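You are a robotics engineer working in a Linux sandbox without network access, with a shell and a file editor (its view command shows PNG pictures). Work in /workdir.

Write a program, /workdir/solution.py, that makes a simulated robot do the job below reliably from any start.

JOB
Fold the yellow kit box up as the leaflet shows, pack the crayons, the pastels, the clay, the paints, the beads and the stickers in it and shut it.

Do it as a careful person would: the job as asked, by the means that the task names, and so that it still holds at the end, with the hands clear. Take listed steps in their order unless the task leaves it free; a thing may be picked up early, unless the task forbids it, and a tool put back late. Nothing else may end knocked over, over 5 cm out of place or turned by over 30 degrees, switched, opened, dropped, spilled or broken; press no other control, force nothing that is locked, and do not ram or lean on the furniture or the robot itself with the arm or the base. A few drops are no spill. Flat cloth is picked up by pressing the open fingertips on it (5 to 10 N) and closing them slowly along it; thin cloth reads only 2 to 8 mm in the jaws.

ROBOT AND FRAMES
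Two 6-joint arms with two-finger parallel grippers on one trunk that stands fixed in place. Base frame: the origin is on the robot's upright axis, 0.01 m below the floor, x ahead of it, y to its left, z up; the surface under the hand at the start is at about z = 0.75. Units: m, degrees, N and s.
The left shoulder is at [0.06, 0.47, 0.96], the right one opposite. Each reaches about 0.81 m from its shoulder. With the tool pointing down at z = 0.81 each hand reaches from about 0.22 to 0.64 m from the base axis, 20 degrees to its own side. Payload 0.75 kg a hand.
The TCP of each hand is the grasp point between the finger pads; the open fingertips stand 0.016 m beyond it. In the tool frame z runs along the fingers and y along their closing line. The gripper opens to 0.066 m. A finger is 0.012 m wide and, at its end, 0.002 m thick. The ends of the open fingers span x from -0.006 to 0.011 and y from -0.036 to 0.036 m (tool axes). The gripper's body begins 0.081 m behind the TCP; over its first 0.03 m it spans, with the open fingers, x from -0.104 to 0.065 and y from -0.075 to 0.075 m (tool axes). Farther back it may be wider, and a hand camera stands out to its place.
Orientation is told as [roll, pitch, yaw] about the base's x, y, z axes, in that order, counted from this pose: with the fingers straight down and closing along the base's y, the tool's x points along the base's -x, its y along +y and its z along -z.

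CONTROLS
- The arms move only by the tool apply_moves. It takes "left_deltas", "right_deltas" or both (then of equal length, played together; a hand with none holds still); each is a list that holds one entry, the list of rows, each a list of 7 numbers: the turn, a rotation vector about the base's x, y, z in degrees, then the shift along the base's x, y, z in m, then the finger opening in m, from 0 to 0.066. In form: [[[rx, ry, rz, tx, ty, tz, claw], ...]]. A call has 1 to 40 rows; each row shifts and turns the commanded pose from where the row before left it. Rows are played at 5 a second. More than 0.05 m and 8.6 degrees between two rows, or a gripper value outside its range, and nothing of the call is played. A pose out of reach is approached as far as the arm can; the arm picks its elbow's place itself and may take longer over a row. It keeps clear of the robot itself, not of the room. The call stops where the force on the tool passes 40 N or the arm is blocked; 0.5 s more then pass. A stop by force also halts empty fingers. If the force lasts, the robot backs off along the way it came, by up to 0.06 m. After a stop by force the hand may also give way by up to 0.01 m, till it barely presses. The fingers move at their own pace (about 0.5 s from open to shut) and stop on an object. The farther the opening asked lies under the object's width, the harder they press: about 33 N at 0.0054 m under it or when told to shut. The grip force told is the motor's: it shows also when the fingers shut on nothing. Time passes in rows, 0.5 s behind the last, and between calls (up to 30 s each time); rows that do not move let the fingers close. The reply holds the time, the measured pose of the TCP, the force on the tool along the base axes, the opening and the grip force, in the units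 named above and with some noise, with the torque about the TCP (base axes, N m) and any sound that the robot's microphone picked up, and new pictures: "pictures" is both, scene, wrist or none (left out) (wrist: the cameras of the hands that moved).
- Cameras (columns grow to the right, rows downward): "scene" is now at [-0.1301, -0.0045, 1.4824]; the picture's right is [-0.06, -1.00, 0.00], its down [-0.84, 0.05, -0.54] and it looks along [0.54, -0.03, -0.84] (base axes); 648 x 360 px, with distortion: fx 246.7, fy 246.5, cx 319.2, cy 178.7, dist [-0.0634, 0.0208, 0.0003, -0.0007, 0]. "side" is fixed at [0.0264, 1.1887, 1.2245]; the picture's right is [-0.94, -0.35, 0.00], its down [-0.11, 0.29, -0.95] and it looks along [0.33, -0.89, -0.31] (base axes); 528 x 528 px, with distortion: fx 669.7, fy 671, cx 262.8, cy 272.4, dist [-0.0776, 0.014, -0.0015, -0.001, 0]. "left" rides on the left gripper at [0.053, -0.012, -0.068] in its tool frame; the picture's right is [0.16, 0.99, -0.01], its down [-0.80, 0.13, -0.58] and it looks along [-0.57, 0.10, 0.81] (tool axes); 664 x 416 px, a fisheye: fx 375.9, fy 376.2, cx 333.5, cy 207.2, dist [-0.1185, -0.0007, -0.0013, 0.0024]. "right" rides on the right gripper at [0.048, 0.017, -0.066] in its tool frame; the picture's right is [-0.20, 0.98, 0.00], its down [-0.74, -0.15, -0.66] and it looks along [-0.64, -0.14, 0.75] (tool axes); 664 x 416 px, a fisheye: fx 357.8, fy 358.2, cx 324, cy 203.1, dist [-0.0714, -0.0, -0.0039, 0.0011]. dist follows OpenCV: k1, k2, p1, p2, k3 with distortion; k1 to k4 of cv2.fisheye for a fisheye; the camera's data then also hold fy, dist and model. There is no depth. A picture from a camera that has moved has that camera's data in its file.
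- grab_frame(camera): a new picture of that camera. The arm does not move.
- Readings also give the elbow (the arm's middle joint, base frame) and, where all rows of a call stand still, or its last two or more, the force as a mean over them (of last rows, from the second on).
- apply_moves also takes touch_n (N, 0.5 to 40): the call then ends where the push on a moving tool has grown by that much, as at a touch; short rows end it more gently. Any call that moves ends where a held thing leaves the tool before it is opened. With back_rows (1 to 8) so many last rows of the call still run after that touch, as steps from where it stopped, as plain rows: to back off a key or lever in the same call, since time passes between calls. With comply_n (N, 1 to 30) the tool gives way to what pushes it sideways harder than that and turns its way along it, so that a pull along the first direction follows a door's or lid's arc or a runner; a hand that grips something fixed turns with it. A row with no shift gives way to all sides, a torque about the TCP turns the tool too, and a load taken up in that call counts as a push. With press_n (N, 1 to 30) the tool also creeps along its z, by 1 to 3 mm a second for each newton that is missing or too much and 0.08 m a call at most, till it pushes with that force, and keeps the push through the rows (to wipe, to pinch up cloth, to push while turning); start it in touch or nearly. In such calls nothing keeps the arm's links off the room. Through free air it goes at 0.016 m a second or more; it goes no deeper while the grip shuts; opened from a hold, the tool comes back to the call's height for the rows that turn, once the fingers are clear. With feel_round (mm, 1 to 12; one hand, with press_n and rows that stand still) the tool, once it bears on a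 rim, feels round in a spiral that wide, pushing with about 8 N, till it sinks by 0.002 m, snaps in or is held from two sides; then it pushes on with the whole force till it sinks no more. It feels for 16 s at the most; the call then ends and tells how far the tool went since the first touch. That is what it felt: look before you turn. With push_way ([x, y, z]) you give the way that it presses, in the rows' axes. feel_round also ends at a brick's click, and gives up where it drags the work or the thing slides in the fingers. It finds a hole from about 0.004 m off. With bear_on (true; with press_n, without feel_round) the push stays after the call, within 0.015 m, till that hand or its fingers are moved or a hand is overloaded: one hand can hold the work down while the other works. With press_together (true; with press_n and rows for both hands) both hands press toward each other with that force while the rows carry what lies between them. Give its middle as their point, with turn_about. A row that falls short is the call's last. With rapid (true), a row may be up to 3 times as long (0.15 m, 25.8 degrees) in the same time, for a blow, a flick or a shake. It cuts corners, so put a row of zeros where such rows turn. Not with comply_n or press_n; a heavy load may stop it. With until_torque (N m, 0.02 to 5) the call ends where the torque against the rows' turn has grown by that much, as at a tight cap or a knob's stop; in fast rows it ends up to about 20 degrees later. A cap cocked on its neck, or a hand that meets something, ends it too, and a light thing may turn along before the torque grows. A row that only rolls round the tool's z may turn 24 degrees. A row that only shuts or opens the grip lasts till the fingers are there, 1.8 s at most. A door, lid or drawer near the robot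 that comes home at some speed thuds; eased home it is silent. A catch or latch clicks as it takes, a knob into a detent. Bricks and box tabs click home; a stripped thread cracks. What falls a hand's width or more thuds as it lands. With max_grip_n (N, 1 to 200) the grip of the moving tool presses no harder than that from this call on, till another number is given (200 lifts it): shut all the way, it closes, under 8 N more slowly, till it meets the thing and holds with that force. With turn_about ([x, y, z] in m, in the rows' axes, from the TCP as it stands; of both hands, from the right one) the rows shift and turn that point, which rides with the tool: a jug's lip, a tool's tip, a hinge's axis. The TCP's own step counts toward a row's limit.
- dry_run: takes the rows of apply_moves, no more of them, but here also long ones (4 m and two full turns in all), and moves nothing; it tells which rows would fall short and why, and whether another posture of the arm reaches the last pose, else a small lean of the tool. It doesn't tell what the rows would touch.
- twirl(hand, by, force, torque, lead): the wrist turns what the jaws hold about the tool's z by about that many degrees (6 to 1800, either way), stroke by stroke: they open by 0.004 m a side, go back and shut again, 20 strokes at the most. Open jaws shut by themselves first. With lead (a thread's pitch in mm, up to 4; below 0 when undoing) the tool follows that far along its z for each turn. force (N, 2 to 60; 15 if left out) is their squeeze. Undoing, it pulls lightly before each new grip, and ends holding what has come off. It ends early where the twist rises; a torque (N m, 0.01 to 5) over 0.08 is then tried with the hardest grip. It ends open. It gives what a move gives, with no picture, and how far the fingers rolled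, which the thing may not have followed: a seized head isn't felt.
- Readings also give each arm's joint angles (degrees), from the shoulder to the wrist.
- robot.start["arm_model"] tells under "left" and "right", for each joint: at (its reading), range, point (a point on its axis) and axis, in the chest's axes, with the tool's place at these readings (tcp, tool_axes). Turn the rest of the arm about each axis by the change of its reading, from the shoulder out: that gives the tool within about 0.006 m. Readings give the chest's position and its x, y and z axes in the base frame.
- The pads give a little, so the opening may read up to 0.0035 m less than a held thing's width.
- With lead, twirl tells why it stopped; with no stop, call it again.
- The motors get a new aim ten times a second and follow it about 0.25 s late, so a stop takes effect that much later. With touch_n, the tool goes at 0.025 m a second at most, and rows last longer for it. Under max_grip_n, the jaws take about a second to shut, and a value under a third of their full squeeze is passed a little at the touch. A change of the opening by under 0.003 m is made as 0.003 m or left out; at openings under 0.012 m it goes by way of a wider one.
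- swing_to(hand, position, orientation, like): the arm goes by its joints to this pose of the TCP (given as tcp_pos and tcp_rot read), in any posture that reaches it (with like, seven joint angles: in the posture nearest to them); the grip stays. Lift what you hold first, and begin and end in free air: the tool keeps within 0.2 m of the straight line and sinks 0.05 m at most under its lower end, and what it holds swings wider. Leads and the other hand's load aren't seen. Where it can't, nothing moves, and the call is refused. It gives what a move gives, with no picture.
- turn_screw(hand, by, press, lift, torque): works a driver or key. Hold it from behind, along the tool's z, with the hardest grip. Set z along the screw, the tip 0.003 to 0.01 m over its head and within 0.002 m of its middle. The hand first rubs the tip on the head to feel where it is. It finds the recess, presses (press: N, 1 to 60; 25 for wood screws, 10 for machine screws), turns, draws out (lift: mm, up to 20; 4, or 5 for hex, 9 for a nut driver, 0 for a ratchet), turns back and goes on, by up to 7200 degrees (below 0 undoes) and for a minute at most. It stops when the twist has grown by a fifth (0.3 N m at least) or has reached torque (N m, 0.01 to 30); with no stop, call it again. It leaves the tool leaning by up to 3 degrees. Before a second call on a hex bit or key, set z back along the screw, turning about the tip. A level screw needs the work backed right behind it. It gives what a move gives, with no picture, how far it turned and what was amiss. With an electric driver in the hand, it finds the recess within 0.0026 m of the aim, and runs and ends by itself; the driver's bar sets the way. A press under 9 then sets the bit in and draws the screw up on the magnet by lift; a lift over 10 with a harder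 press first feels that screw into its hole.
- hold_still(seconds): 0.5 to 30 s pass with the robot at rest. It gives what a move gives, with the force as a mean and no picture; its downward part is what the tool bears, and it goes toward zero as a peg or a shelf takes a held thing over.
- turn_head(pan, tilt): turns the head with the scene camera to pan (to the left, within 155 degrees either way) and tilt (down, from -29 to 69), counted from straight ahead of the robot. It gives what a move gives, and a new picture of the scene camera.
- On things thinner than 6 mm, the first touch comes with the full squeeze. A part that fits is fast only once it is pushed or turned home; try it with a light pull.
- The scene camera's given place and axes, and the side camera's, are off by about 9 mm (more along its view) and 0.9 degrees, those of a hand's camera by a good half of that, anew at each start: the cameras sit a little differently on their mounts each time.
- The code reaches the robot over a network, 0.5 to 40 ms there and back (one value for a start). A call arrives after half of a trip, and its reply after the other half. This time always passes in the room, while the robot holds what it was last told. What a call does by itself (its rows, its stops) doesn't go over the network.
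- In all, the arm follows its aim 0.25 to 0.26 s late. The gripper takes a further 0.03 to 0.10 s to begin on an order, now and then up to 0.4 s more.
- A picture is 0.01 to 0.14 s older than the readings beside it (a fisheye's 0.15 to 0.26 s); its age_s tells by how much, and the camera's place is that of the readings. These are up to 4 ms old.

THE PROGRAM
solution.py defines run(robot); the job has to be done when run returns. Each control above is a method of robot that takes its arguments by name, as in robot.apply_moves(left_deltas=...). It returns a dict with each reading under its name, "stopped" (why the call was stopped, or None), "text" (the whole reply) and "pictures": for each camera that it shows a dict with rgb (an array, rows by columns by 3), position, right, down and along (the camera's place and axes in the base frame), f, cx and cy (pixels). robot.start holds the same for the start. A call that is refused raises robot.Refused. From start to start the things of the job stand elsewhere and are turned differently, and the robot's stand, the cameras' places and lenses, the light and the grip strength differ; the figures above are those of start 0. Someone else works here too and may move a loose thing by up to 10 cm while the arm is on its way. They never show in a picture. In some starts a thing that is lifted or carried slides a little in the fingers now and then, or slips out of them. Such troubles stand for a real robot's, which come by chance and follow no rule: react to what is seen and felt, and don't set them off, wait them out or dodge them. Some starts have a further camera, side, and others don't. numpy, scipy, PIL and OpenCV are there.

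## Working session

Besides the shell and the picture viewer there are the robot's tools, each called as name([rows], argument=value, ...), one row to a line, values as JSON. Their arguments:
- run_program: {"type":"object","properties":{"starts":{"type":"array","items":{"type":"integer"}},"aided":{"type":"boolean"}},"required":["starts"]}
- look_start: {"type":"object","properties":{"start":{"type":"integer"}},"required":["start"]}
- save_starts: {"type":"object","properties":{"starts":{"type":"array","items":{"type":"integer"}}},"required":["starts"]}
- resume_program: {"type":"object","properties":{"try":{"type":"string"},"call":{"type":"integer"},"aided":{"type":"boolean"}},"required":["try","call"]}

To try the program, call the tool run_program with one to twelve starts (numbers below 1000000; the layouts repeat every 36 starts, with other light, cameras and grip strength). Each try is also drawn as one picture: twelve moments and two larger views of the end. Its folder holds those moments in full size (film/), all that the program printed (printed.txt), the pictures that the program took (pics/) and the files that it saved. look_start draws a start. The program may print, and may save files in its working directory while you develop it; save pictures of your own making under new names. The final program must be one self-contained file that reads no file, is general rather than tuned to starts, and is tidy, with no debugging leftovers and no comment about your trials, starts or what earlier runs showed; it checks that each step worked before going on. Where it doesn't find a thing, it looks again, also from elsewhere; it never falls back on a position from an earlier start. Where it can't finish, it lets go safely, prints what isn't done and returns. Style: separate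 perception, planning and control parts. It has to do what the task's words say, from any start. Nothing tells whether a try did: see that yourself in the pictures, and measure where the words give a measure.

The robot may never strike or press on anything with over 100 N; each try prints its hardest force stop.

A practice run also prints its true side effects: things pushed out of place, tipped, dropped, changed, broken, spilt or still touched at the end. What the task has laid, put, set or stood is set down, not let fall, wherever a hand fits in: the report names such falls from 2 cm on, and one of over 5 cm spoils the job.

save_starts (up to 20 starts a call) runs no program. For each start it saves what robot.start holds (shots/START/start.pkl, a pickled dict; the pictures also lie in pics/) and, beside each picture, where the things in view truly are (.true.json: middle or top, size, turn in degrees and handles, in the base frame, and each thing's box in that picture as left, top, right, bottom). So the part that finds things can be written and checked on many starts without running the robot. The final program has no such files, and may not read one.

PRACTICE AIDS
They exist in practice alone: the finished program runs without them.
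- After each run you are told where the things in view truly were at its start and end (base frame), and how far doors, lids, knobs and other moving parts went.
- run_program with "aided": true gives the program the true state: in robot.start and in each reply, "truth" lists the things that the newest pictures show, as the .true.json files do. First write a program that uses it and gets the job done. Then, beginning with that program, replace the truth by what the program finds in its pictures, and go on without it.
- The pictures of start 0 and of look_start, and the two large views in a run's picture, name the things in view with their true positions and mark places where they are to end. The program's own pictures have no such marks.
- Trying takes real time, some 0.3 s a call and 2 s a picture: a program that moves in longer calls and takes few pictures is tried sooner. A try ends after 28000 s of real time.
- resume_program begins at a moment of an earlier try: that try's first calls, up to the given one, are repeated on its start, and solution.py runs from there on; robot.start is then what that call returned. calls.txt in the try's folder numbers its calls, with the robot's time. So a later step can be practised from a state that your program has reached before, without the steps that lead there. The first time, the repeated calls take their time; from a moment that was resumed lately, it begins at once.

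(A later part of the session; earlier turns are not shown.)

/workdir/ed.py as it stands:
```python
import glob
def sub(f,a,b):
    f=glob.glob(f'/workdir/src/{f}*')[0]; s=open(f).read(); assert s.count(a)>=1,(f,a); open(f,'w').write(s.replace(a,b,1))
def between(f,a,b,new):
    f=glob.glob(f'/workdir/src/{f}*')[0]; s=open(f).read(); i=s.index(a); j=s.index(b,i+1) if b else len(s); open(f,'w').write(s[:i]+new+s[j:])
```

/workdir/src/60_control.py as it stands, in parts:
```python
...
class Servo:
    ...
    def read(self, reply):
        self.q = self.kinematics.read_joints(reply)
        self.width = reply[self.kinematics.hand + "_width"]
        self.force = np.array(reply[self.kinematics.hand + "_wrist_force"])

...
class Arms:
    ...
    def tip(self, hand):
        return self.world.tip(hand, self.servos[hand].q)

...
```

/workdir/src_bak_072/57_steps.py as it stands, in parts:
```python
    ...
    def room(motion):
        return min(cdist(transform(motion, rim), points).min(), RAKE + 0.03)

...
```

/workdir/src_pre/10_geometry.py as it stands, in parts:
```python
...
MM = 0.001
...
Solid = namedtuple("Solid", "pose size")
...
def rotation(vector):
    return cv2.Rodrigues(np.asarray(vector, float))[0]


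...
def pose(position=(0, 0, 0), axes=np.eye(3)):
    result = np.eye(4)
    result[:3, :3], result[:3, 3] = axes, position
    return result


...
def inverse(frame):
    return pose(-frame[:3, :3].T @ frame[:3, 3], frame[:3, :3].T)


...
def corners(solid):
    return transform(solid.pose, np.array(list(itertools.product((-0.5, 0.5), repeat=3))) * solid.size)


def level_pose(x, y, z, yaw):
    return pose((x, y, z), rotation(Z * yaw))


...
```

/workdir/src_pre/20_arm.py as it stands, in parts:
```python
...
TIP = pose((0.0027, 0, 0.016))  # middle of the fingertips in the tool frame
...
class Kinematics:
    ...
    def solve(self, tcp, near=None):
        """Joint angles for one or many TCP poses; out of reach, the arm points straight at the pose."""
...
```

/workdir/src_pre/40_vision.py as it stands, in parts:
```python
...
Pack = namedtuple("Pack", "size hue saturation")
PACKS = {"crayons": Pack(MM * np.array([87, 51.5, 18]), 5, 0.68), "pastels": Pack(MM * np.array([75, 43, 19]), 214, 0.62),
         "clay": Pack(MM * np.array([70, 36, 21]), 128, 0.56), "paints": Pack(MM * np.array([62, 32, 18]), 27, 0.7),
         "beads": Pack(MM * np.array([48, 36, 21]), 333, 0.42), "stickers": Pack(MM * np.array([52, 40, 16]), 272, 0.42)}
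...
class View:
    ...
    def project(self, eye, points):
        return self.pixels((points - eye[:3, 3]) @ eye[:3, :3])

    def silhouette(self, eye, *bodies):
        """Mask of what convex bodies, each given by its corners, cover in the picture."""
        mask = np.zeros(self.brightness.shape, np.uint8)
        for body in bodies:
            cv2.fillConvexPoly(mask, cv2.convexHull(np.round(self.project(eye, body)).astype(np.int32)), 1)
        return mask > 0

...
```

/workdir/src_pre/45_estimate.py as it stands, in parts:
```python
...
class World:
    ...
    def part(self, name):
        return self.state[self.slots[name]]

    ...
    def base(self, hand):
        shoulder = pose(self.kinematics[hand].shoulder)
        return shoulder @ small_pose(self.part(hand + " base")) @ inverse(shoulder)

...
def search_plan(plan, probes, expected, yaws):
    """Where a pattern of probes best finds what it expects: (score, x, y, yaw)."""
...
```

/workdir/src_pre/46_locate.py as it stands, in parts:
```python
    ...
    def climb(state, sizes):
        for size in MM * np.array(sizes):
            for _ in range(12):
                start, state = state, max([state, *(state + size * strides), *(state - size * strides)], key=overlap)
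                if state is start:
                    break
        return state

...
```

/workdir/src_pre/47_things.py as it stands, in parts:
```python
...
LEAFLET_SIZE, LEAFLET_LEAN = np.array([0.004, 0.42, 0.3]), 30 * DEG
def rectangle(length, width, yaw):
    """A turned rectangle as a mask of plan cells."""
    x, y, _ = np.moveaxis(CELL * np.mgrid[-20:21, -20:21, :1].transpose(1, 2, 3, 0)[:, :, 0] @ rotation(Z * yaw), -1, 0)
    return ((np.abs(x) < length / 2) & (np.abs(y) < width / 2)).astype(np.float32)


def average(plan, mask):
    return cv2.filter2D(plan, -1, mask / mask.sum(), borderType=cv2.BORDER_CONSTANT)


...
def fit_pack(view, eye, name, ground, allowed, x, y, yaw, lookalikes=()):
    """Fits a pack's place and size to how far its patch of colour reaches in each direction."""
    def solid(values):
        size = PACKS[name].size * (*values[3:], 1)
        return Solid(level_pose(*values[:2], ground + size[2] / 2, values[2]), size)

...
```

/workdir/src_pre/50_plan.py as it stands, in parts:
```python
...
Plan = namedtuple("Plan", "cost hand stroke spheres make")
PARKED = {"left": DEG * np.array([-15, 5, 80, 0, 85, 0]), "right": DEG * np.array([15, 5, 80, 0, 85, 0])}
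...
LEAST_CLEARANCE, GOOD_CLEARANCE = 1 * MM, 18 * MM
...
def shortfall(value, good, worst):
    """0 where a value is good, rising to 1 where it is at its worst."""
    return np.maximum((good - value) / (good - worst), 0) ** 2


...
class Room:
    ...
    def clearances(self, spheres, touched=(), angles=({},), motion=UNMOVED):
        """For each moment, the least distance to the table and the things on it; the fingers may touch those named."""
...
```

```bash
cd /workdir && cat > wrapl.py <<'EOF'
import glob,io,tokenize
def brk(f,anchor,before):
    """break the line that holds `anchor` in front of the last `before`"""
    f=glob.glob(f'/workdir/src/{f}*')[0]; s=open(f).read(); assert s.count(anchor)==1,(f,anchor,s.count(anchor))
    L=s.split('\n'); n=[i for i,l in enumerate(L) if anchor in l][0]; c=L[n].rindex(before)
    stack=[]
    for t in tokenize.generate_tokens(io.StringIO(s).readline):
        if t.start>=(n+1,c): break
        if t.type==tokenize.OP and t.string in '([{': stack.append(t.end[1])
        if t.type==tokenize.OP and t.string in ')]}': stack.pop()
    L[n:n+1]=[L[n][:c].rstrip(),' '*stack[-1]+L[n][c:]]
    open(f,'w').write('\n'.join(L))
EOF
cat > t1.py <<'EOF'
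from wrapl import brk
from ed import sub
brk('30','FLAT_SOLIDS = {','np.ptp(')
sub('40','''PACKS = {"crayons": Pack(MM * np.array([87, 51.5, 18]), 5, 0.68), "pastels": Pack(MM * np.array([75, 43, 19]), 214, 0.62),
         "clay": Pack(MM * np.array([70, 36, 21]), 128, 0.56), "paints": Pack(MM * np.array([62, 32, 18]), 27, 0.7),
         "beads": Pack(MM * np.array([48, 36, 21]), 333, 0.42), "stickers": Pack(MM * np.array([52, 40, 16]), 272, 0.42)}''',
'''PACKS = {"crayons": Pack(MM * np.array([87, 51.5, 18]), 5, 0.68),
         "pastels": Pack(MM * np.array([75, 43, 19]), 214, 0.62),
         "clay": Pack(MM * np.array([70, 36, 21]), 128, 0.56),
         "paints": Pack(MM * np.array([62, 32, 18]), 27, 0.7),
         "beads": Pack(MM * np.array([48, 36, 21]), 333, 0.42),
         "stickers": Pack(MM * np.array([52, 40, 16]), 272, 0.42)}''')
brk('40','paper = cv2.morphologyEx(','cv2.MORPH_CLOSE')
sub('45','''        return self.kinematics[hand].solve(inverse(self.base(hand)) @ tip @ inverse(TIP), near) - self.part(hand + " joints")''',
'''        tcp = inverse(self.base(hand)) @ tip @ inverse(TIP)
        return self.kinematics[hand].solve(tcp, near) - self.part(hand + " joints")''')
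sub('45','''                points, owners, seen, normals = match(view, self.box @ guesses[number] if guessed else eye, poses, reach)''',
'''                searching = self.box @ guesses[number] if guessed else eye
                points, owners, seen, normals = match(view, searching, poses, reach)''')
brk('46','backdrops = [view.backdrop','for view, eye')
brk('46','best = max((climb(guess','key=overlap')
brk('46','spreads[hinges] += [','for name, angle')
sub('47','''        scores = (average(own, rectangle(*size[:2], yaw)) - average(own, ring)) * np.minimum(average(bare, ring) / 0.55, 1)''',
'''        contrast = average(own, rectangle(*size[:2], yaw)) - average(own, ring)
        scores = contrast * np.minimum(average(bare, ring) / 0.55, 1)''')
brk('47','rivals = np.min([','for other in')
brk('47','return np.r_[(view.project(eye, corners(solid(values)))','30 * (values[3:] - 1)')
sub('47','''    beside = allowed & ~box & ~view.silhouette(eye, *(corners(world.things[each]) for each in PACKS if each in world.things and each != name))''',
'''    neighbours = [corners(world.things[each]) for each in PACKS if each in world.things and each != name]
    beside = allowed & ~box & ~view.silhouette(eye, *neighbours)''')
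brk('47','or near and fit_pack(','*near.pose[:2, 3]')
sub('47','''    _, parts, stats, _ = cv2.connectedComponentsWithStats(cv2.morphologyEx(plan.astype(np.uint8), cv2.MORPH_OPEN, np.ones((7, 7))))''',
'''    plan = cv2.morphologyEx(plan.astype(np.uint8), cv2.MORPH_OPEN, np.ones((7, 7)))
    _, parts, stats, _ = cv2.connectedComponentsWithStats(plan)''')
sub('47','''    score, x, y, yaw = search_plan(plan, np.array(white + bare), np.repeat([1, -1], [len(white), len(bare)]), range(-60, 61))''',
'''    expected = np.repeat([1, -1], [len(white), len(bare)])
    score, x, y, yaw = search_plan(plan, np.array(white + bare), expected, range(-60, 61))''')
sub('47','''    return Solid(level_pose(x, y, table, yaw) @ pose(axes=rotation(Y * LEAFLET_LEAN)) @ pose(LEAFLET_SIZE * Z / 2), LEAFLET_SIZE)''',
'''    foot = level_pose(x, y, table, yaw) @ pose(axes=rotation(Y * LEAFLET_LEAN))
    return Solid(foot @ pose(LEAFLET_SIZE * Z / 2), LEAFLET_SIZE)''')
sub('50','''    cost = shortfall(margins, 25, 4).sum(-1) + 2 * shortfall(elbow, 60, 24) + shortfall(elbow, 112, 140) + shortfall(wrist, 25, 5)''',
'''    cost = (shortfall(margins, 25, 4).sum(-1) + 2 * shortfall(elbow, 60, 24) + shortfall(elbow, 112, 140)
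            + shortfall(wrist, 25, 5))''')
sub('50','''            options.append((left.cost + right.cost + 30 * max(min(gaps[0], gaps[-1], 0.03) - gaps.min(), 0), left, right))''',
'''            closeness = max(min(gaps[0], gaps[-1], 0.03) - gaps.min(), 0)
            options.append((left.cost + right.cost + 30 * closeness, left, right))''')
sub('50','''        spheres = self.spheres(hand, np.array([self.world.tip(hand, q) for q in states[:, :6]]), states[:, :6], states[:, 6])
        gaps = self.clearances(spheres)
        return Plan(0.05 * length + 50 * max(min(gaps[0], gaps[-1], 0.025) - gaps.min(), 0), hand, stations, spheres, None)''',
'''        joints, widths = states[:, :6], states[:, 6]
        spheres = self.spheres(hand, np.array([self.world.tip(hand, q) for q in joints]), joints, widths)
        gaps = self.clearances(spheres)
        closeness = max(min(gaps[0], gaps[-1], 0.025) - gaps.min(), 0)
        return Plan(0.05 * length + 50 * closeness, hand, stations, spheres, None)''')
brk('50','makers = [partial(make','for values in')
sub('50','''            spheres = self.room.spheres(self.hand, motion @ self.tips[part], joints[part], [point.width for point in points])
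            clearance = self.room.clearances(spheres, self.touched, [point.angles for point in points], motion).min() - self.margin
            if clearance > LEAST_CLEARANCE:
                cost += 3 * shortfall(clearance, GOOD_CLEARANCE, 0) + 0.02 * np.abs(joints[first] - PARKED[self.hand]).sum()''',
'''            widths, angles = [point.width for point in points], [point.angles for point in points]
            spheres = self.room.spheres(self.hand, motion @ self.tips[part], joints[part], widths)
            clearance = self.room.clearances(spheres, self.touched, angles, motion).min() - self.margin
            if clearance > LEAST_CLEARANCE:
                travel = np.abs(joints[first] - PARKED[self.hand]).sum()
                cost += 3 * shortfall(clearance, GOOD_CLEARANCE, 0) + 0.02 * travel''')
EOF
python3 t1.py && cat src/55_strokes.py
```

```text
# ======================================================================================
# Planning: the strokes. Angles that are chosen among are in degrees.
# ======================================================================================
CREASE_TORQUE = (0, 14, 28, 70), (0.1, 1.2, 1.3, 0.75)  # degrees of bend, N m for each metre of crease
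HOLD_FORCE = -17 * Z
EAR_FORCE, FLAP_FORCE = 0.7, 3.0
HOVER, LANDING, CARRYING, RAKE = 0.075, 0.003, 0.08, 0.09
AJAR = 0.004
PRY_TILT = 11
LID_UP, LID_OVER = 80, 125  # degrees of turn from which on the lid stands, and is over the box
FLIPS = (1, -1)


def tool_axes(pointing, closing):
    along = unit(pointing)
    across = unit(closing - along * (along @ closing))
    return np.stack([cross(across, along), across, along], 1)


def leaning(world, hand, point, lean, bearing, spin=0):
    """Tool axes in the box's frame, leaning toward the hand's shoulder or `bearing` degrees off that way."""
    home = transform(inverse(world.box), world.kinematics[hand].shoulder) - point
    toward = rotation(Z * bearing * DEG) @ unit(home * [1, 1, 0])
    axes = tool_axes(-Z * np.cos(lean * DEG) - toward * np.sin(lean * DEG), cross(toward, Z))
    return axes @ rotation(Z * spin * DEG)


def tip_lift(axes):
    """How far the middle of a leaning fingertip is above its lowest corner."""
    return 0.0049 * abs(axes[2, 0])


def waypoint(world, point, axes, width, pace=MEDIUM, force=np.zeros(3), lever=0.0, angles=None, heading=None):
    """A waypoint from a pose and a force in the box's frame; the force acts `lever` along the closing line."""
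    box = world.box
    tip, force = box @ pose(point, axes), box[:3, :3] @ force
    return Waypoint(tip, width, pace, np.r_[force, cross(lever * tip[:3, 1], force)], angles, heading)


def viewing(world, hand, target, distance, lean, bearing, spin):
    """The hand's camera looks past the fingers at a point."""
    axes = leaning(world, hand, target, lean, bearing, spin)
    eye = pose(axes=axes) @ inverse(TIP) @ world.mounts[hand]
    return {"approach": [waypoint(world, target - transform(eye, distance * unit((0, -0.15, 1))), axes, OPEN, FAST)]}


def surveying(world, hand, x, y, lean, bearing, spin):
    """The hand's camera looks down on the box, past the shut fingers."""
    axes = leaning(world, hand, (x, y, 0), lean, bearing, spin)
    eye = pose(axes=axes) @ inverse(TIP) @ world.mounts[hand]
    return eye[2, 2] < -0.95 and {"approach": [waypoint(world, (x, y, 0.3) - eye[:3, 3], axes, AJAR, FAST)]}


def holding(world, hand, x, y, lean, bearing, spin):
    """Both fingertips press the flat card onto the table."""
    axes = leaning(world, hand, (x, y, 0), lean, bearing, spin)
    pressing = waypoint(world, (x, y, CARD + tip_lift(axes)), axes, OPEN, SLOW, HOLD_FORCE)
    return {"approach": [raised(pressing, HOVER), raised(pressing, 0.008)],
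            "land": [pressing._replace(load=0.4 * pressing.load)],
            "hold": [pressing],
            "leave": [raised(pressing, 0), raised(pressing, HOVER)]}


class Crease:
    """Places the open hand across a level crease. Points are (outward, up) from the crease."""

    def __init__(self, world, name, along, lean, flip):
        panel = PANELS[name]
        self.world, self.axis, self.outward, self.flip = world, panel.axis, cross(Z, panel.axis), flip
        self.origin = panel.pivot + along * np.abs(panel.axis)
        self.upright = tool_axes(-Z * np.cos(lean * DEG) - np.abs(panel.axis) * np.sin(lean * DEG), flip * self.outward)

    def vector(self, pair):
        return pair[0] * self.outward + pair[1] * Z

    def edge(self, name):
        """How far outward a flat panel ends."""
        outline = PANELS[name].outline - self.origin
        corners = np.c_[outline @ self.axis, outline @ self.outward]
        return max(a[1] + (b[1] - a[1]) * a[0] / (a[0] - b[0])
                   for a, b in zip(corners, np.roll(corners, -1, 0)) if a[0] * b[0] <= 0 and a[0] != b[0])

    def place(self, finger, point, tilt, width=OPEN, bearer=0, **more):
        """The tip of the outer (+1) or inner (-1) finger at a point, the hand tilted outward."""
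        axes = rotation(-self.axis * tilt * DEG) @ self.upright
        middle = self.origin + self.vector(point) - finger * self.flip * axes[:, 1] * width / 2
        return waypoint(self.world, middle + tip_lift(axes) * Z, axes, width, lever=bearer * self.flip * width / 2, **more)

    def push(self, edge, direction, tilt, force=0.0, squeeze=0.0, gap=0.0, overlap=0.011, **more):
        """The outer finger behind a panel that ends at `edge` and runs at the angle `direction`.

        `force` acts across the panel and `squeeze` along it.
        """
        face, normal = max(direction, (84.5 - tilt) * DEG), polar(direction + np.pi / 2)
        point = edge - CARD / 2 * normal - overlap * polar(face) - gap * polar(face + np.pi / 2)
        point[1] = max(point[1], -MM)
        return self.place(1, point, tilt, bearer=1, force=self.vector(force * normal - squeeze * polar(direction)), **more)

    def prying(self, length, jog, lift):
        """The outer finger slides along the table to a cut edge and jogs it up, to get farther under it each time."""
        def at(gap, height, down, push, **more):
            return self.place(1, (length + gap, height - MM), PRY_TILT, bearer=1, pace=SLOW, force=self.vector((-push, -down)), **more)

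        heading = self.world.box[:3, :3] @ self.vector((-0.4, 1))
        return {"approach": [raised(at(0.007, 0, 0, 0), height) for height in (HOVER, 0.008)],
                "land": [at(0.007, 0, 5, 0)],
                "hop": [at(0.007, 0.001, 0, 0), at(0.0035, 0.001, 0, 0)],
                "wedge": [at(0.0035, 0, 0, 0), at(0.0035, 0, 4, 0), at(0.002, 0, 4, 3)]
                + [at(0, 0, down, 6, heading=heading) for down in np.linspace(4, 1, 9)],
                "jog": [at(0, jog, -0.5, 6, heading=heading)],
                "back": [at(0, jog, 0, 1.5), at(0.007, jog, 0, 0), at(0.007, jog, 0, 0), at(0.007, 0.001, 0, 0)],
                "retreat": [at(0.009, lift, 0, 0), at(0.009, lift, 0, 0), at(0.009, 0.002, 0, 0)]}


def crease_length(name):
    return np.ptp(PANELS[name].outline @ PANELS[name].axis)


def steps(start, end, size):
    return np.linspace(start, end, max(2, int(np.ceil(abs(end - start) / size)) + 1))


def flap_folding(world, hand, name, bend, press, along, lean, flip, last_tilt):
    """Pries a flap off the table if it is flat, and folds it over to the angle `bend`.

    While the flap is low, the finger slants so much that the edge cannot slide off it.
    """
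    crease = Crease(world, name, along, lean, flip)
    length, start = crease.edge(name), max(world.angles[name], 0)

    def at(angle, loaded=False, press=0.0, gap=0.0):
        turned = (angle - start) / DEG
        force = loaded * np.interp(turned, *CREASE_TORQUE) * crease_length(name) / length
        squeeze = loaded * np.interp(angle / DEG, (22, 68), (7, 0))
        tilt = np.interp(angle / DEG, (0, 8, 20, 40, 120), (PRY_TILT + 4, 22, 22, PRY_TILT, last_tilt))
        overlap = min(length * np.sin(start) + np.interp(turned, (30, 70), (0.0015, 0.011)), 0.011)
        return crease.push(length * polar(angle), angle, tilt, force + press, squeeze, gap, overlap,
                           pace=SLOW if turned < 40 else MEDIUM, angles={name: angle})

    lift, rest = [at(start + angle * DEG, True) for angle in (0, 7, 14, 21, 28, 35)], 0.55 * bend
    if start < 15 * DEG:
        stroke = {**crease.prying(length, 3.5 * MM, 0.024), "loosen": lift, "lift": lift}
    else:
        stroke = {"approach": [raised(at(start, gap=0.008), 0.05), at(start, gap=0.008)], "lift": lift}
    stroke["fold"] = [at(angle, True) for angle in steps(start + 44 * DEG, bend, 11 * DEG)] + [at(bend, True, press)]
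    stroke["unload"] = [at(angle) for angle in steps(bend, rest, 20 * DEG)] + [at(rest, gap=0.006)]
    stroke["leave"] = [raised(stroke["unload"][-1], 0.04)]
    return stroke


def shifted(start, shift):
    return start._replace(tip=pose(shift) @ start.tip)


def raised(start, height):
    return shifted(start, height * Z)._replace(pace=FAST, load=NO_LOAD)


def ear_folding(world, hand, name, bend, lean, bearing, flip):
    """One finger sweeps an ear inward to the angle `bend`.

    It pushes low, so as not to tip the side wall, and far from the crease, so that the angle comes out right.
    """
    panel, width = PANELS[name], 0.04
    aim = np.sign(panel.pivot) * (0.108, EAR_CREASE + 0.046, 0)
    pointing = leaning(world, hand, panel.pivot, lean, bearing)[:, 2]
    sound = []

    def at(angle, push=0.0, gap=0.0):
        frame, facing = (panel_frames({**world.angles, name: each})[name] for each in (angle, np.clip(angle, 0, 80 * DEG)))
        axes = tool_axes(pointing, -flip * facing[:3, 2])
        finger = aim + (FINGER_EDGES * [1, flip, 1]) @ axes.T @ frame[:3, :3]
        _, along, depths = finger[within(panel.outline, finger)].T
        sound.append(np.cos(angle) * (depths.max() - depths[:4].max()) < 3 * MM
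                     and np.all(depths[np.abs(along) < EAR_CREASE + 0.02] < depths.max() - 2 * MM))
        point = transform(frame, aim - (depths.max() + gap) * Z) - flip * axes[:, 1] * width / 2
        return waypoint(world, point, axes, width, force=push * frame[:3, 2], angles={name: angle})

    start, rest = world.angles[name], 0.55 * bend
    stroke = {"approach": [raised(at(start, gap=0.022), 0.06), at(start, gap=0.02)],
              "fold": [at(angle, EAR_FORCE) for angle in steps(start, bend, 15 * DEG)],
              "unload": [at(angle) for angle in steps(bend, rest, 20 * DEG)] + [at(rest, gap=0.008)],
              "leave": [raised(at(rest, gap=0.008), 0.06)]}
    return all(sound) and stroke


def dragging(world, hand, motion, name, along, lean, flip):
    """Takes a standing side wall between the fingers and slides the box by `motion`."""
    angle = world.angles[name]
    around = Crease(world, name, along, lean, flip).place(0, 0.03 * polar(angle), 90 - angle / DEG, 0.045)
    shares = (blend(world.box, motion @ world.box, share) @ inverse(world.box) for share in np.linspace(0, 1, 6))
    way = [around._replace(tip=pose(MM * Z) @ share @ around.tip, width=0) for share in shares]
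    return {"approach": [raised(around, 0.05), around], "grip": way[:1], "drag": way[1:],
            "release": [way[-1]._replace(width=0.03)], "leave": [raised(way[-1]._replace(width=0.03), 0.05)]}


def front_chain(wall, curl):
    """With the front wall at one angle and the two creases above it sharing another: angles, edge, direction."""
    top = min(curl, np.pi / 2)
    edge = WALL * polar(wall) + 0.007 * polar(wall + top) + 0.0465 * polar(wall + curl)
    return {"front wall": wall, "wall top": top, "inner wall": curl - top}, edge, wall + curl


def front_raising(world, hand, along, lean, flip):
    """Pries up the end of the front flaps, nips the crease at the front wall's top and pulls that wall up by the inner one.

    That crease has to be the first of the two up there to give, or the tabs will not reach their slots.
    """
    crease = Crease(world, "front wall", along, lean, flip)
    first_wall, first_curl = world.angles["front wall"] / DEG, (world.angles["wall top"] + world.angles["inner wall"]) / DEG

    def lifting(wall, curl, force=0.0, gap=0.0):
        angles, edge, direction = front_chain(wall * DEG, curl * DEG)
        squeeze = np.interp(wall + curl, (18, 50), (4.5, 0)) if force else 0
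        return crease.push(edge, direction, PRY_TILT, force, squeeze, gap,
                           np.interp(wall + curl + 3 * (first_wall + first_curl), (30, 90), (0.003, 0.02)),
                           pace=SLOW if force else MEDIUM, width=np.interp(wall + curl, (45, 70), (OPEN, 0.034)), angles=angles)

    def nipping(wall, direction, share=1.0):
        angles, edge, _ = front_chain(wall * DEG, (direction - wall) * DEG)
        point = 0.032 * polar(wall * DEG) + CARD / 2 * polar((wall + 90) * DEG)
        force = 9 * polar((wall - 90) * DEG) + 3.5 * polar((direction + 90) * DEG)
        return crease.place(-1, point, 82 - direction, (edge - point) @ polar((direction - 87.6) * DEG) + CARD / 2,
                            pace=SLOW if share else MEDIUM, force=crease.vector(share * force), angles=angles)

    def pulling(wall, direction, force=0.0, width=0.0):
        return crease.place(0, WALL * polar(wall * DEG) + 0.015 * polar(direction * DEG), 90 - direction, width, pace=SLOW if force else MEDIUM,
                            force=crease.vector(force * polar(direction * DEG)), angles=front_chain(wall * DEG, (direction - wall) * DEG)[0])

    if first_wall + first_curl < 10:
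        stroke = crease.prying(crease.edge("inner wall"), 0.01, 0.036)
    else:
        near = lifting(first_wall, first_curl, gap=0.015) if first_curl < 42 else pulling(first_wall, first_wall + first_curl, width=0.036)
        stroke = {"approach": [raised(near, 0.055), near]}
    if first_curl < 42:
        states = ((0, 0, 0.2), (3, 3, 0.5), (7, 7, 1.1), (12, 11, 2), (18, 13, 2.3), (30, 12, 2), (42, 10, 2), (54, 8, 1.7), (65, 8, 1.5))
        top = max(65 - first_curl, first_wall)
        stroke["lift"] = [lifting(min(first_wall + wall, top), first_curl + curl, force) for wall, curl, force in states]
        stroke["nip"] = [nipping(top - 3, top + first_curl + 5, 0),
                         *(nipping(*state) for state in np.linspace((top - 12, top + first_curl + 12), (6, 105), 5))]
    gripped = (4, 100) if "nip" in stroke else (first_wall, first_wall + first_curl)
    stroke["grip"] = [pulling(*gripped)]
    stroke["fold"] = [pulling(*state, 4) for state in np.linspace(gripped, (58, 113), 6)[1:]]
    stroke["unload"] = [pulling(48, 103), pulling(36, 92)] + [pulling(36, 92, width=0.036)] * 3
    stroke["leave"] = [raised(stroke["unload"][-1], 0.055)]
    return stroke


def front_locking(world, hand, lean, flip):
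    """The outer finger stands the front wall up and the inner one rolls the inner wall down over the ears.

    Its tabs scrape on the floor, so the hand rocks while it squeezes; that lifts them over to their slots.
    """
    crease = Crease(world, "front wall", 0, lean, flip)

    def standing(wall, force=0.0, gap=0.0):
        normal = polar(wall + np.pi / 2)
        point = np.interp(wall / DEG, (35, 70), (0.042, 0.037)) * polar(wall) - CARD / 2 * normal + (gap, 0)
        return crease.place(1, point, np.interp(wall / DEG, (50, 90), (50, 67)),
                            force=crease.vector(force * normal), angles=front_chain(wall, 58 * DEG)[0])

    def rolling(curl):
        angles, edge, direction = front_chain(np.pi / 2, curl * DEG)
        point = edge - np.interp(curl, (66, 96), (0.013, 0.008)) * polar(direction) - CARD / 2 * polar(direction + np.pi / 2)
        across, up = CARD / 2 - point[0], point[1] - np.interp(curl, (36, 80, 128), (0.037, 0.032, 0.016))
        return crease.place(-1, point, np.arctan2(up, across) / DEG, np.hypot(across, up), pace=SLOW, angles=angles,
                            force=crease.vector((np.interp(curl, (90, 130), (-2, 0)), np.interp(curl, (40, 80, 100, 128, 145), (0, -2, -8, -6, -3)))))

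    def astride(outward, up, width, down=0, tilt=0, pace=MEDIUM):
        return crease.place(0, (outward, up), tilt, width, pace=pace, force=-down * Z, angles=front_chain(np.pi / 2, np.pi)[0])

    start, middle = world.angles["front wall"], -0.0035
    return {"approach": [raised(standing(start, gap=0.018), 0.03), standing(start, gap=0.018)],
            "stand": [standing(wall, 2) for wall in steps(start, np.pi / 2, 12 * DEG)],
            "roll": [rolling(curl) for curl in (36, 36, 52, 66)],
            "bend": [rolling(curl) for curl in (80, 96, 104, 112, 128)],
            "close": [rolling(145), astride(-0.0125, 0.007, 0.028, 4, pace=SLOW)],
            "squeeze": [astride(-0.008, 0.007, 0)],
            "rock": [astride(-0.005, 0.008, 0, tilt=15, pace=SLOW)] * 5 + [astride(middle, 0.008, 0)],
            "regrip": [astride(middle, 0.008, 0.014)] * 3 + [astride(middle, 0.017, width) for width in (0.014, 0.014, 0)],
            "drag": [astride(middle, 0.014, 0, 7), astride(middle, 0.012, 0, 14)],
            "home": [astride(middle, 0.009, 0, 18)],
            "reopen": [astride(middle, 0.01, 0), astride(middle, 0.01, 0.024), astride(middle, 0.014, 0.024)],
            "leave": [astride(middle, 0.018, 0.04), raised(astride(middle, 0.018, 0.04), 0.06)]}


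def handling(world, hand, pack, lean, flip):
    """The fingers take a pack across its width, or set it down and let go of it.

    They hold it as low as they can, so that it has room to slide.
    """
    _, width, height = pack.size
    axes, bottom = pack.pose[:3, :3] @ rotation(Y * lean * DEG) @ tool_axes(-Z, flip * Y), pack.pose[:3, 3] - height / 2 * Z
    wide = min(width + (0.012 if bottom[2] > world.table + CARD / 2 else 0.018), OPEN)
    touching = Waypoint(pose(bottom + tip_lift(axes) * Z, axes), wide, SLOW, np.r_[-3 * Z, 0, 0, 0])
    around = Waypoint(pose(MM * Z) @ touching.tip, wide)
    gripping, released = around._replace(width=0), around._replace(width=min(width + 0.007, OPEN))
    return {"approach": [raised(around, CARRYING), raised(around, height + 0.01)],
            "reach": [shifted(around, 0.006 * Z)], "touch": [touching], "grip": [around, gripping],
            "lift": [shifted(gripping, 0.02 * Z), raised(gripping, CARRYING)],
            "lower": [shifted(gripping, 0.03 * Z)], "sink": [shifted(gripping, 0.009 * Z)],
            "set": [gripping._replace(pace=SLOW, load=touching.load)],
            "release": [gripping, released], "leave": [shifted(released, 0.025 * Z), raised(released, CARRYING)]}


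def raking(world, hand, pack, heading, lean, flip):
    """The fingertips press on a pack and slide it over the table."""
    turn = rotation(Z * heading * DEG)

    def at(share, pull=0.0):
        axes = turn @ rotation(Y * lean * (1 - share / 2) * DEG) @ tool_axes(-Z, flip * Y)
        point = pack.pose[:3, 3] + turn @ (share * RAKE, 0, pack.size[2] / 2 + tip_lift(axes))
        return Waypoint(pose(point, axes), 0.014, SLOW, np.r_[turn @ (pull, 0, -6), 0, 0, 0])

    return {"approach": [raised(at(0), 0.06), raised(at(0), 0.012)], "set": [at(0)],
            "rake": [at(0.1, 3), at(0.9, 3), at(1)], "leave": [raised(at(1), 0), raised(at(1), 0.06)]}


def staying(world, hand, q):
    return {"approach": [Waypoint(world.tip(hand, q), OPEN)]}


def wall_holding(world, hand, along, lean, flip):
    """Grips the locked front wall from aside and bears down on it; gets away from under the raised lid."""
    crease, lid_up = Crease(world, "front wall", along, lean, flip), {"back wall": np.pi / 2, "lid": 22 * DEG, "lid flap": 80 * DEG}
    around, above, away = (crease.place(0, point, tilt, 0.036, angles=lid_up)
                           for point, tilt in (((-0.0035, 0.03), 0), ((-0.0035, 0.064), 16), ((0.08, 0.08), 16)))
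    gripping = around._replace(width=0)
    return {"approach": [raised(above, 0.02), around], "grip": [gripping],
            "hold": [gripping._replace(load=np.r_[-10 * Z, 0, 0, 0])],
            "leave": [gripping, around, above, away]}


def lid_lifting(world, hand, name, along, pitch, flip):
    """Takes a wing and swings lid and back wall up together, far enough for a finger to get behind them."""
    wing, start = world.angles[name], world.angles["back wall"]
    flat = Crease(world, name, along, pitch, flip).place(0, 0.024 * polar(wing), 90 - wing / DEG, 0.036)

    def at(angle, width, force=0.0):
        frame = world.box @ panel_frames({**world.angles, "back wall": angle})["lid"]
        return Waypoint(frame @ inverse(world.box) @ flat.tip, width, MEDIUM, np.r_[force * frame[:3, 2], 0, 0, 0], {"back wall": angle})

    bend = 55 * DEG
    rest = 0.56 * bend
    return {"approach": [raised(at(start, 0.036), 0.05), at(start, 0.036)], "grip": [at(start, 0)],
            "fold": [at(angle, 0, 1.3) for angle in steps(start, bend, 10 * DEG)[1:]],
            "unload": [at(angle, 0) for angle in steps(bend, rest, 10 * DEG)],
            "leave": [at(rest, 0.036)] * 3 + [raised(at(rest, 0.036), 0.06)]}


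def lid_turn(world):
    """Degrees by which the lid has come round; 180 when it is shut."""
    return (world.angles["back wall"] + world.angles["lid"]) / DEG


def lid_chain(wall, turn):
    """With the back wall and the lid at these angles to the table: the creases' angles and the lid's far edge."""
    return {"back wall": wall * DEG, "lid": (turn - wall) * DEG}, WALL * polar(wall * DEG) + LID * polar(turn * DEG)


def lid_swinging(world, hand, along, lean, flip, tilt):
    """One finger gets behind the raised lid and swings it up with the back wall. Then the other one
    comes down on the flap, so that the push goes straight down and the box needs no holding."""
    crease = Crease(world, "back wall", along, lean, flip)
    first_wall, flap = max(world.angles["back wall"] / DEG, 12), world.angles["lid flap"]
    start = first_wall + world.angles["lid"] / DEG

    def at(turn, force=0.0, gap=0.0, short=0.0, width=OPEN):
        angles, ridge = lid_chain(min(first_wall + max((turn - start) / 2, turn - start - 10), 89), turn)
        return crease.push(ridge, turn * DEG, np.interp(turn, (60, 116, 134, 155), (50, tilt, tilt - 18, 42)),
                           force, np.interp(turn, (98, 116, 125, 155), (0, 2.5, 2, 0.5)), gap,
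                           np.interp(turn, (30, 70, 100, 134, 155), (0.023, 0.033, 0.02, 0.02, 0.085)) - short, width=width, angles=angles)

    outside, astride = at(start, gap=0.02, short=0.043), 0.02 * np.sin(flap) / np.sin(flap + (tilt - 64) * DEG)
    return {"approach": [raised(outside, 0.02), outside, at(start, gap=0.02)],
            "fold": [at(turn, 1.3) for turn in steps(start, 116, 9)],
            "straddle": [at(116, 1.3, width=astride)],
            "lower": [at(turn, 1.3, width=width) for turn, width in ((125, astride), (134, astride), (145, 0.02), (155, 0.012))],
            "leave": [raised(at(155, width=0.012), 0.03)]}


def flap_tucking(world, hand, lean, flip):
    """The outer finger lowers the lid while the inner one holds the flap back till it is behind the front wall.

    The flap then springs against that wall, which keeps the box shut.
    """
    crease = Crease(world, "back wall", 0, lean, flip)

    def at(turn, flap, reach, push=0.0, press=0.6, width=None, tilt=None, pace=SLOW):
        angles, ridge = lid_chain(89, turn)
        on_lid = ridge - 0.022 * polar(turn * DEG) + CARD / 2 * polar((turn - 90) * DEG)
        span = on_lid - ridge - reach * polar((turn + flap) * DEG)
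        return crease.place(1, on_lid, tilt or min(-np.arctan2(*span[::-1]) / DEG, -6), width or np.linalg.norm(span), pace=pace,
                            force=crease.vector((push, -press)), angles={**angles, "lid flap": flap * DEG})

    start = min(lid_turn(world), 163) if lid_turn(world) > LID_OVER else 158
    first, aloft = at(start - 3, 60, 0.034), dict(width=0.05, tilt=14)
    return {"approach": [raised(first, 0.04), raised(first, 0.012)],
            "meet": [at(turn, 66, 0.032) for turn in steps(start, max(start, 155), 8)],
            "hold": [at(max(start, 158), 110, 0.028, FLAP_FORCE), at(166, 108, 0.028, FLAP_FORCE), at(171, 100, 0.02, FLAP_FORCE)],
            "unload": [at(171, 98, 0.02, FLAP_FORCE / 2)] + [at(171, 98, 0.02)] * 2,
            "open": [at(171, 95, 0, width=0.05, tilt=-20, pace=MEDIUM), at(173, 95, 0, pace=MEDIUM, **aloft)],
            "press": [at(180, 90, 0, press=2, **aloft)],
            "leave": [at(180, 90, 0, press=0, **aloft), raised(at(180, 90, 0, **aloft), 0.07)]}


def lid_pressing(world, hand, lean, bearing, spin):
    """The fingertips press the lid down once its flap is tucked in."""
    point = np.array([0, -0.05, WALL + CARD])
    pressing = waypoint(world, point, leaning(world, hand, point, lean, bearing, spin), 0.02, SLOW, -2 * Z)
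    return {"approach": [raised(pressing, 0.08), raised(pressing, 0.055)], "press": [pressing],
            "leave": [raised(pressing, 0), raised(pressing, 0.07)]}


def backing(world, hand, end, lean, spin):
    """Both fingertips stand outside the back (+1) or front (-1) wall and take the push from the box's other end."""
    axes = tool_axes(-Z * np.cos(lean * DEG) - end * Y * np.sin(lean * DEG), spin * X)

    def at(gap, share=0.0):
        return waypoint(world, (0, end * (HALF_DEPTH + 0.005 + gap), 0.03), axes, OPEN, SLOW, -end * share * FLAP_FORCE * Y,
                        angles=lid_chain(89, 152)[0])

    return {"approach": [raised(at(0.025), 0.04), at(0.022)], "meet": [at(0)],
            "fold": [at(0, share) for share in (0, 0.4, 0.8, 1, 1, 1)], "hold": [at(0, 1)] * 3,
            "unload": [at(0, 0.3), at(0), at(0.002)], "leave": [at(0.02), raised(at(0.035), 0.05)]}


def lid_nudging(world, hand, lean, spin):
    """Both fingertips push a lid that has sprung back over the box again.

    They push close to its crease, so that the back wall comes up first and the wings get past the ears.
    """
    crease = Crease(world, "back wall", 0, 0, 1)
    first, last = (world.angles["back wall"] / DEG, lid_turn(world)), (89, max(lid_turn(world), 146))
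    axes = tool_axes(-crease.vector(polar((90 - lean) * DEG)), spin * X)

    def at(wall, turn, share=0.0, gap=0.0):
        along, inward = polar(turn * DEG), polar((turn + 90) * DEG)
        point = crease.origin + crease.vector(WALL * polar(wall * DEG) + 0.027 * along - (CARD + gap) * inward)
        return waypoint(world, point, axes, OPEN, SLOW, share * crease.vector(4 * inward + along), angles=lid_chain(wall, turn)[0])

    return {"approach": [raised(at(*first, gap=0.03), 0.03), at(*first, gap=0.02)],
            "fold": [at(*state) for state in np.linspace((*first, 0), (*last, 1), 6)],
            "leave": [at(*last), at(*last, gap=0.01), raised(at(*last, gap=0.03), 0.02)]}
```

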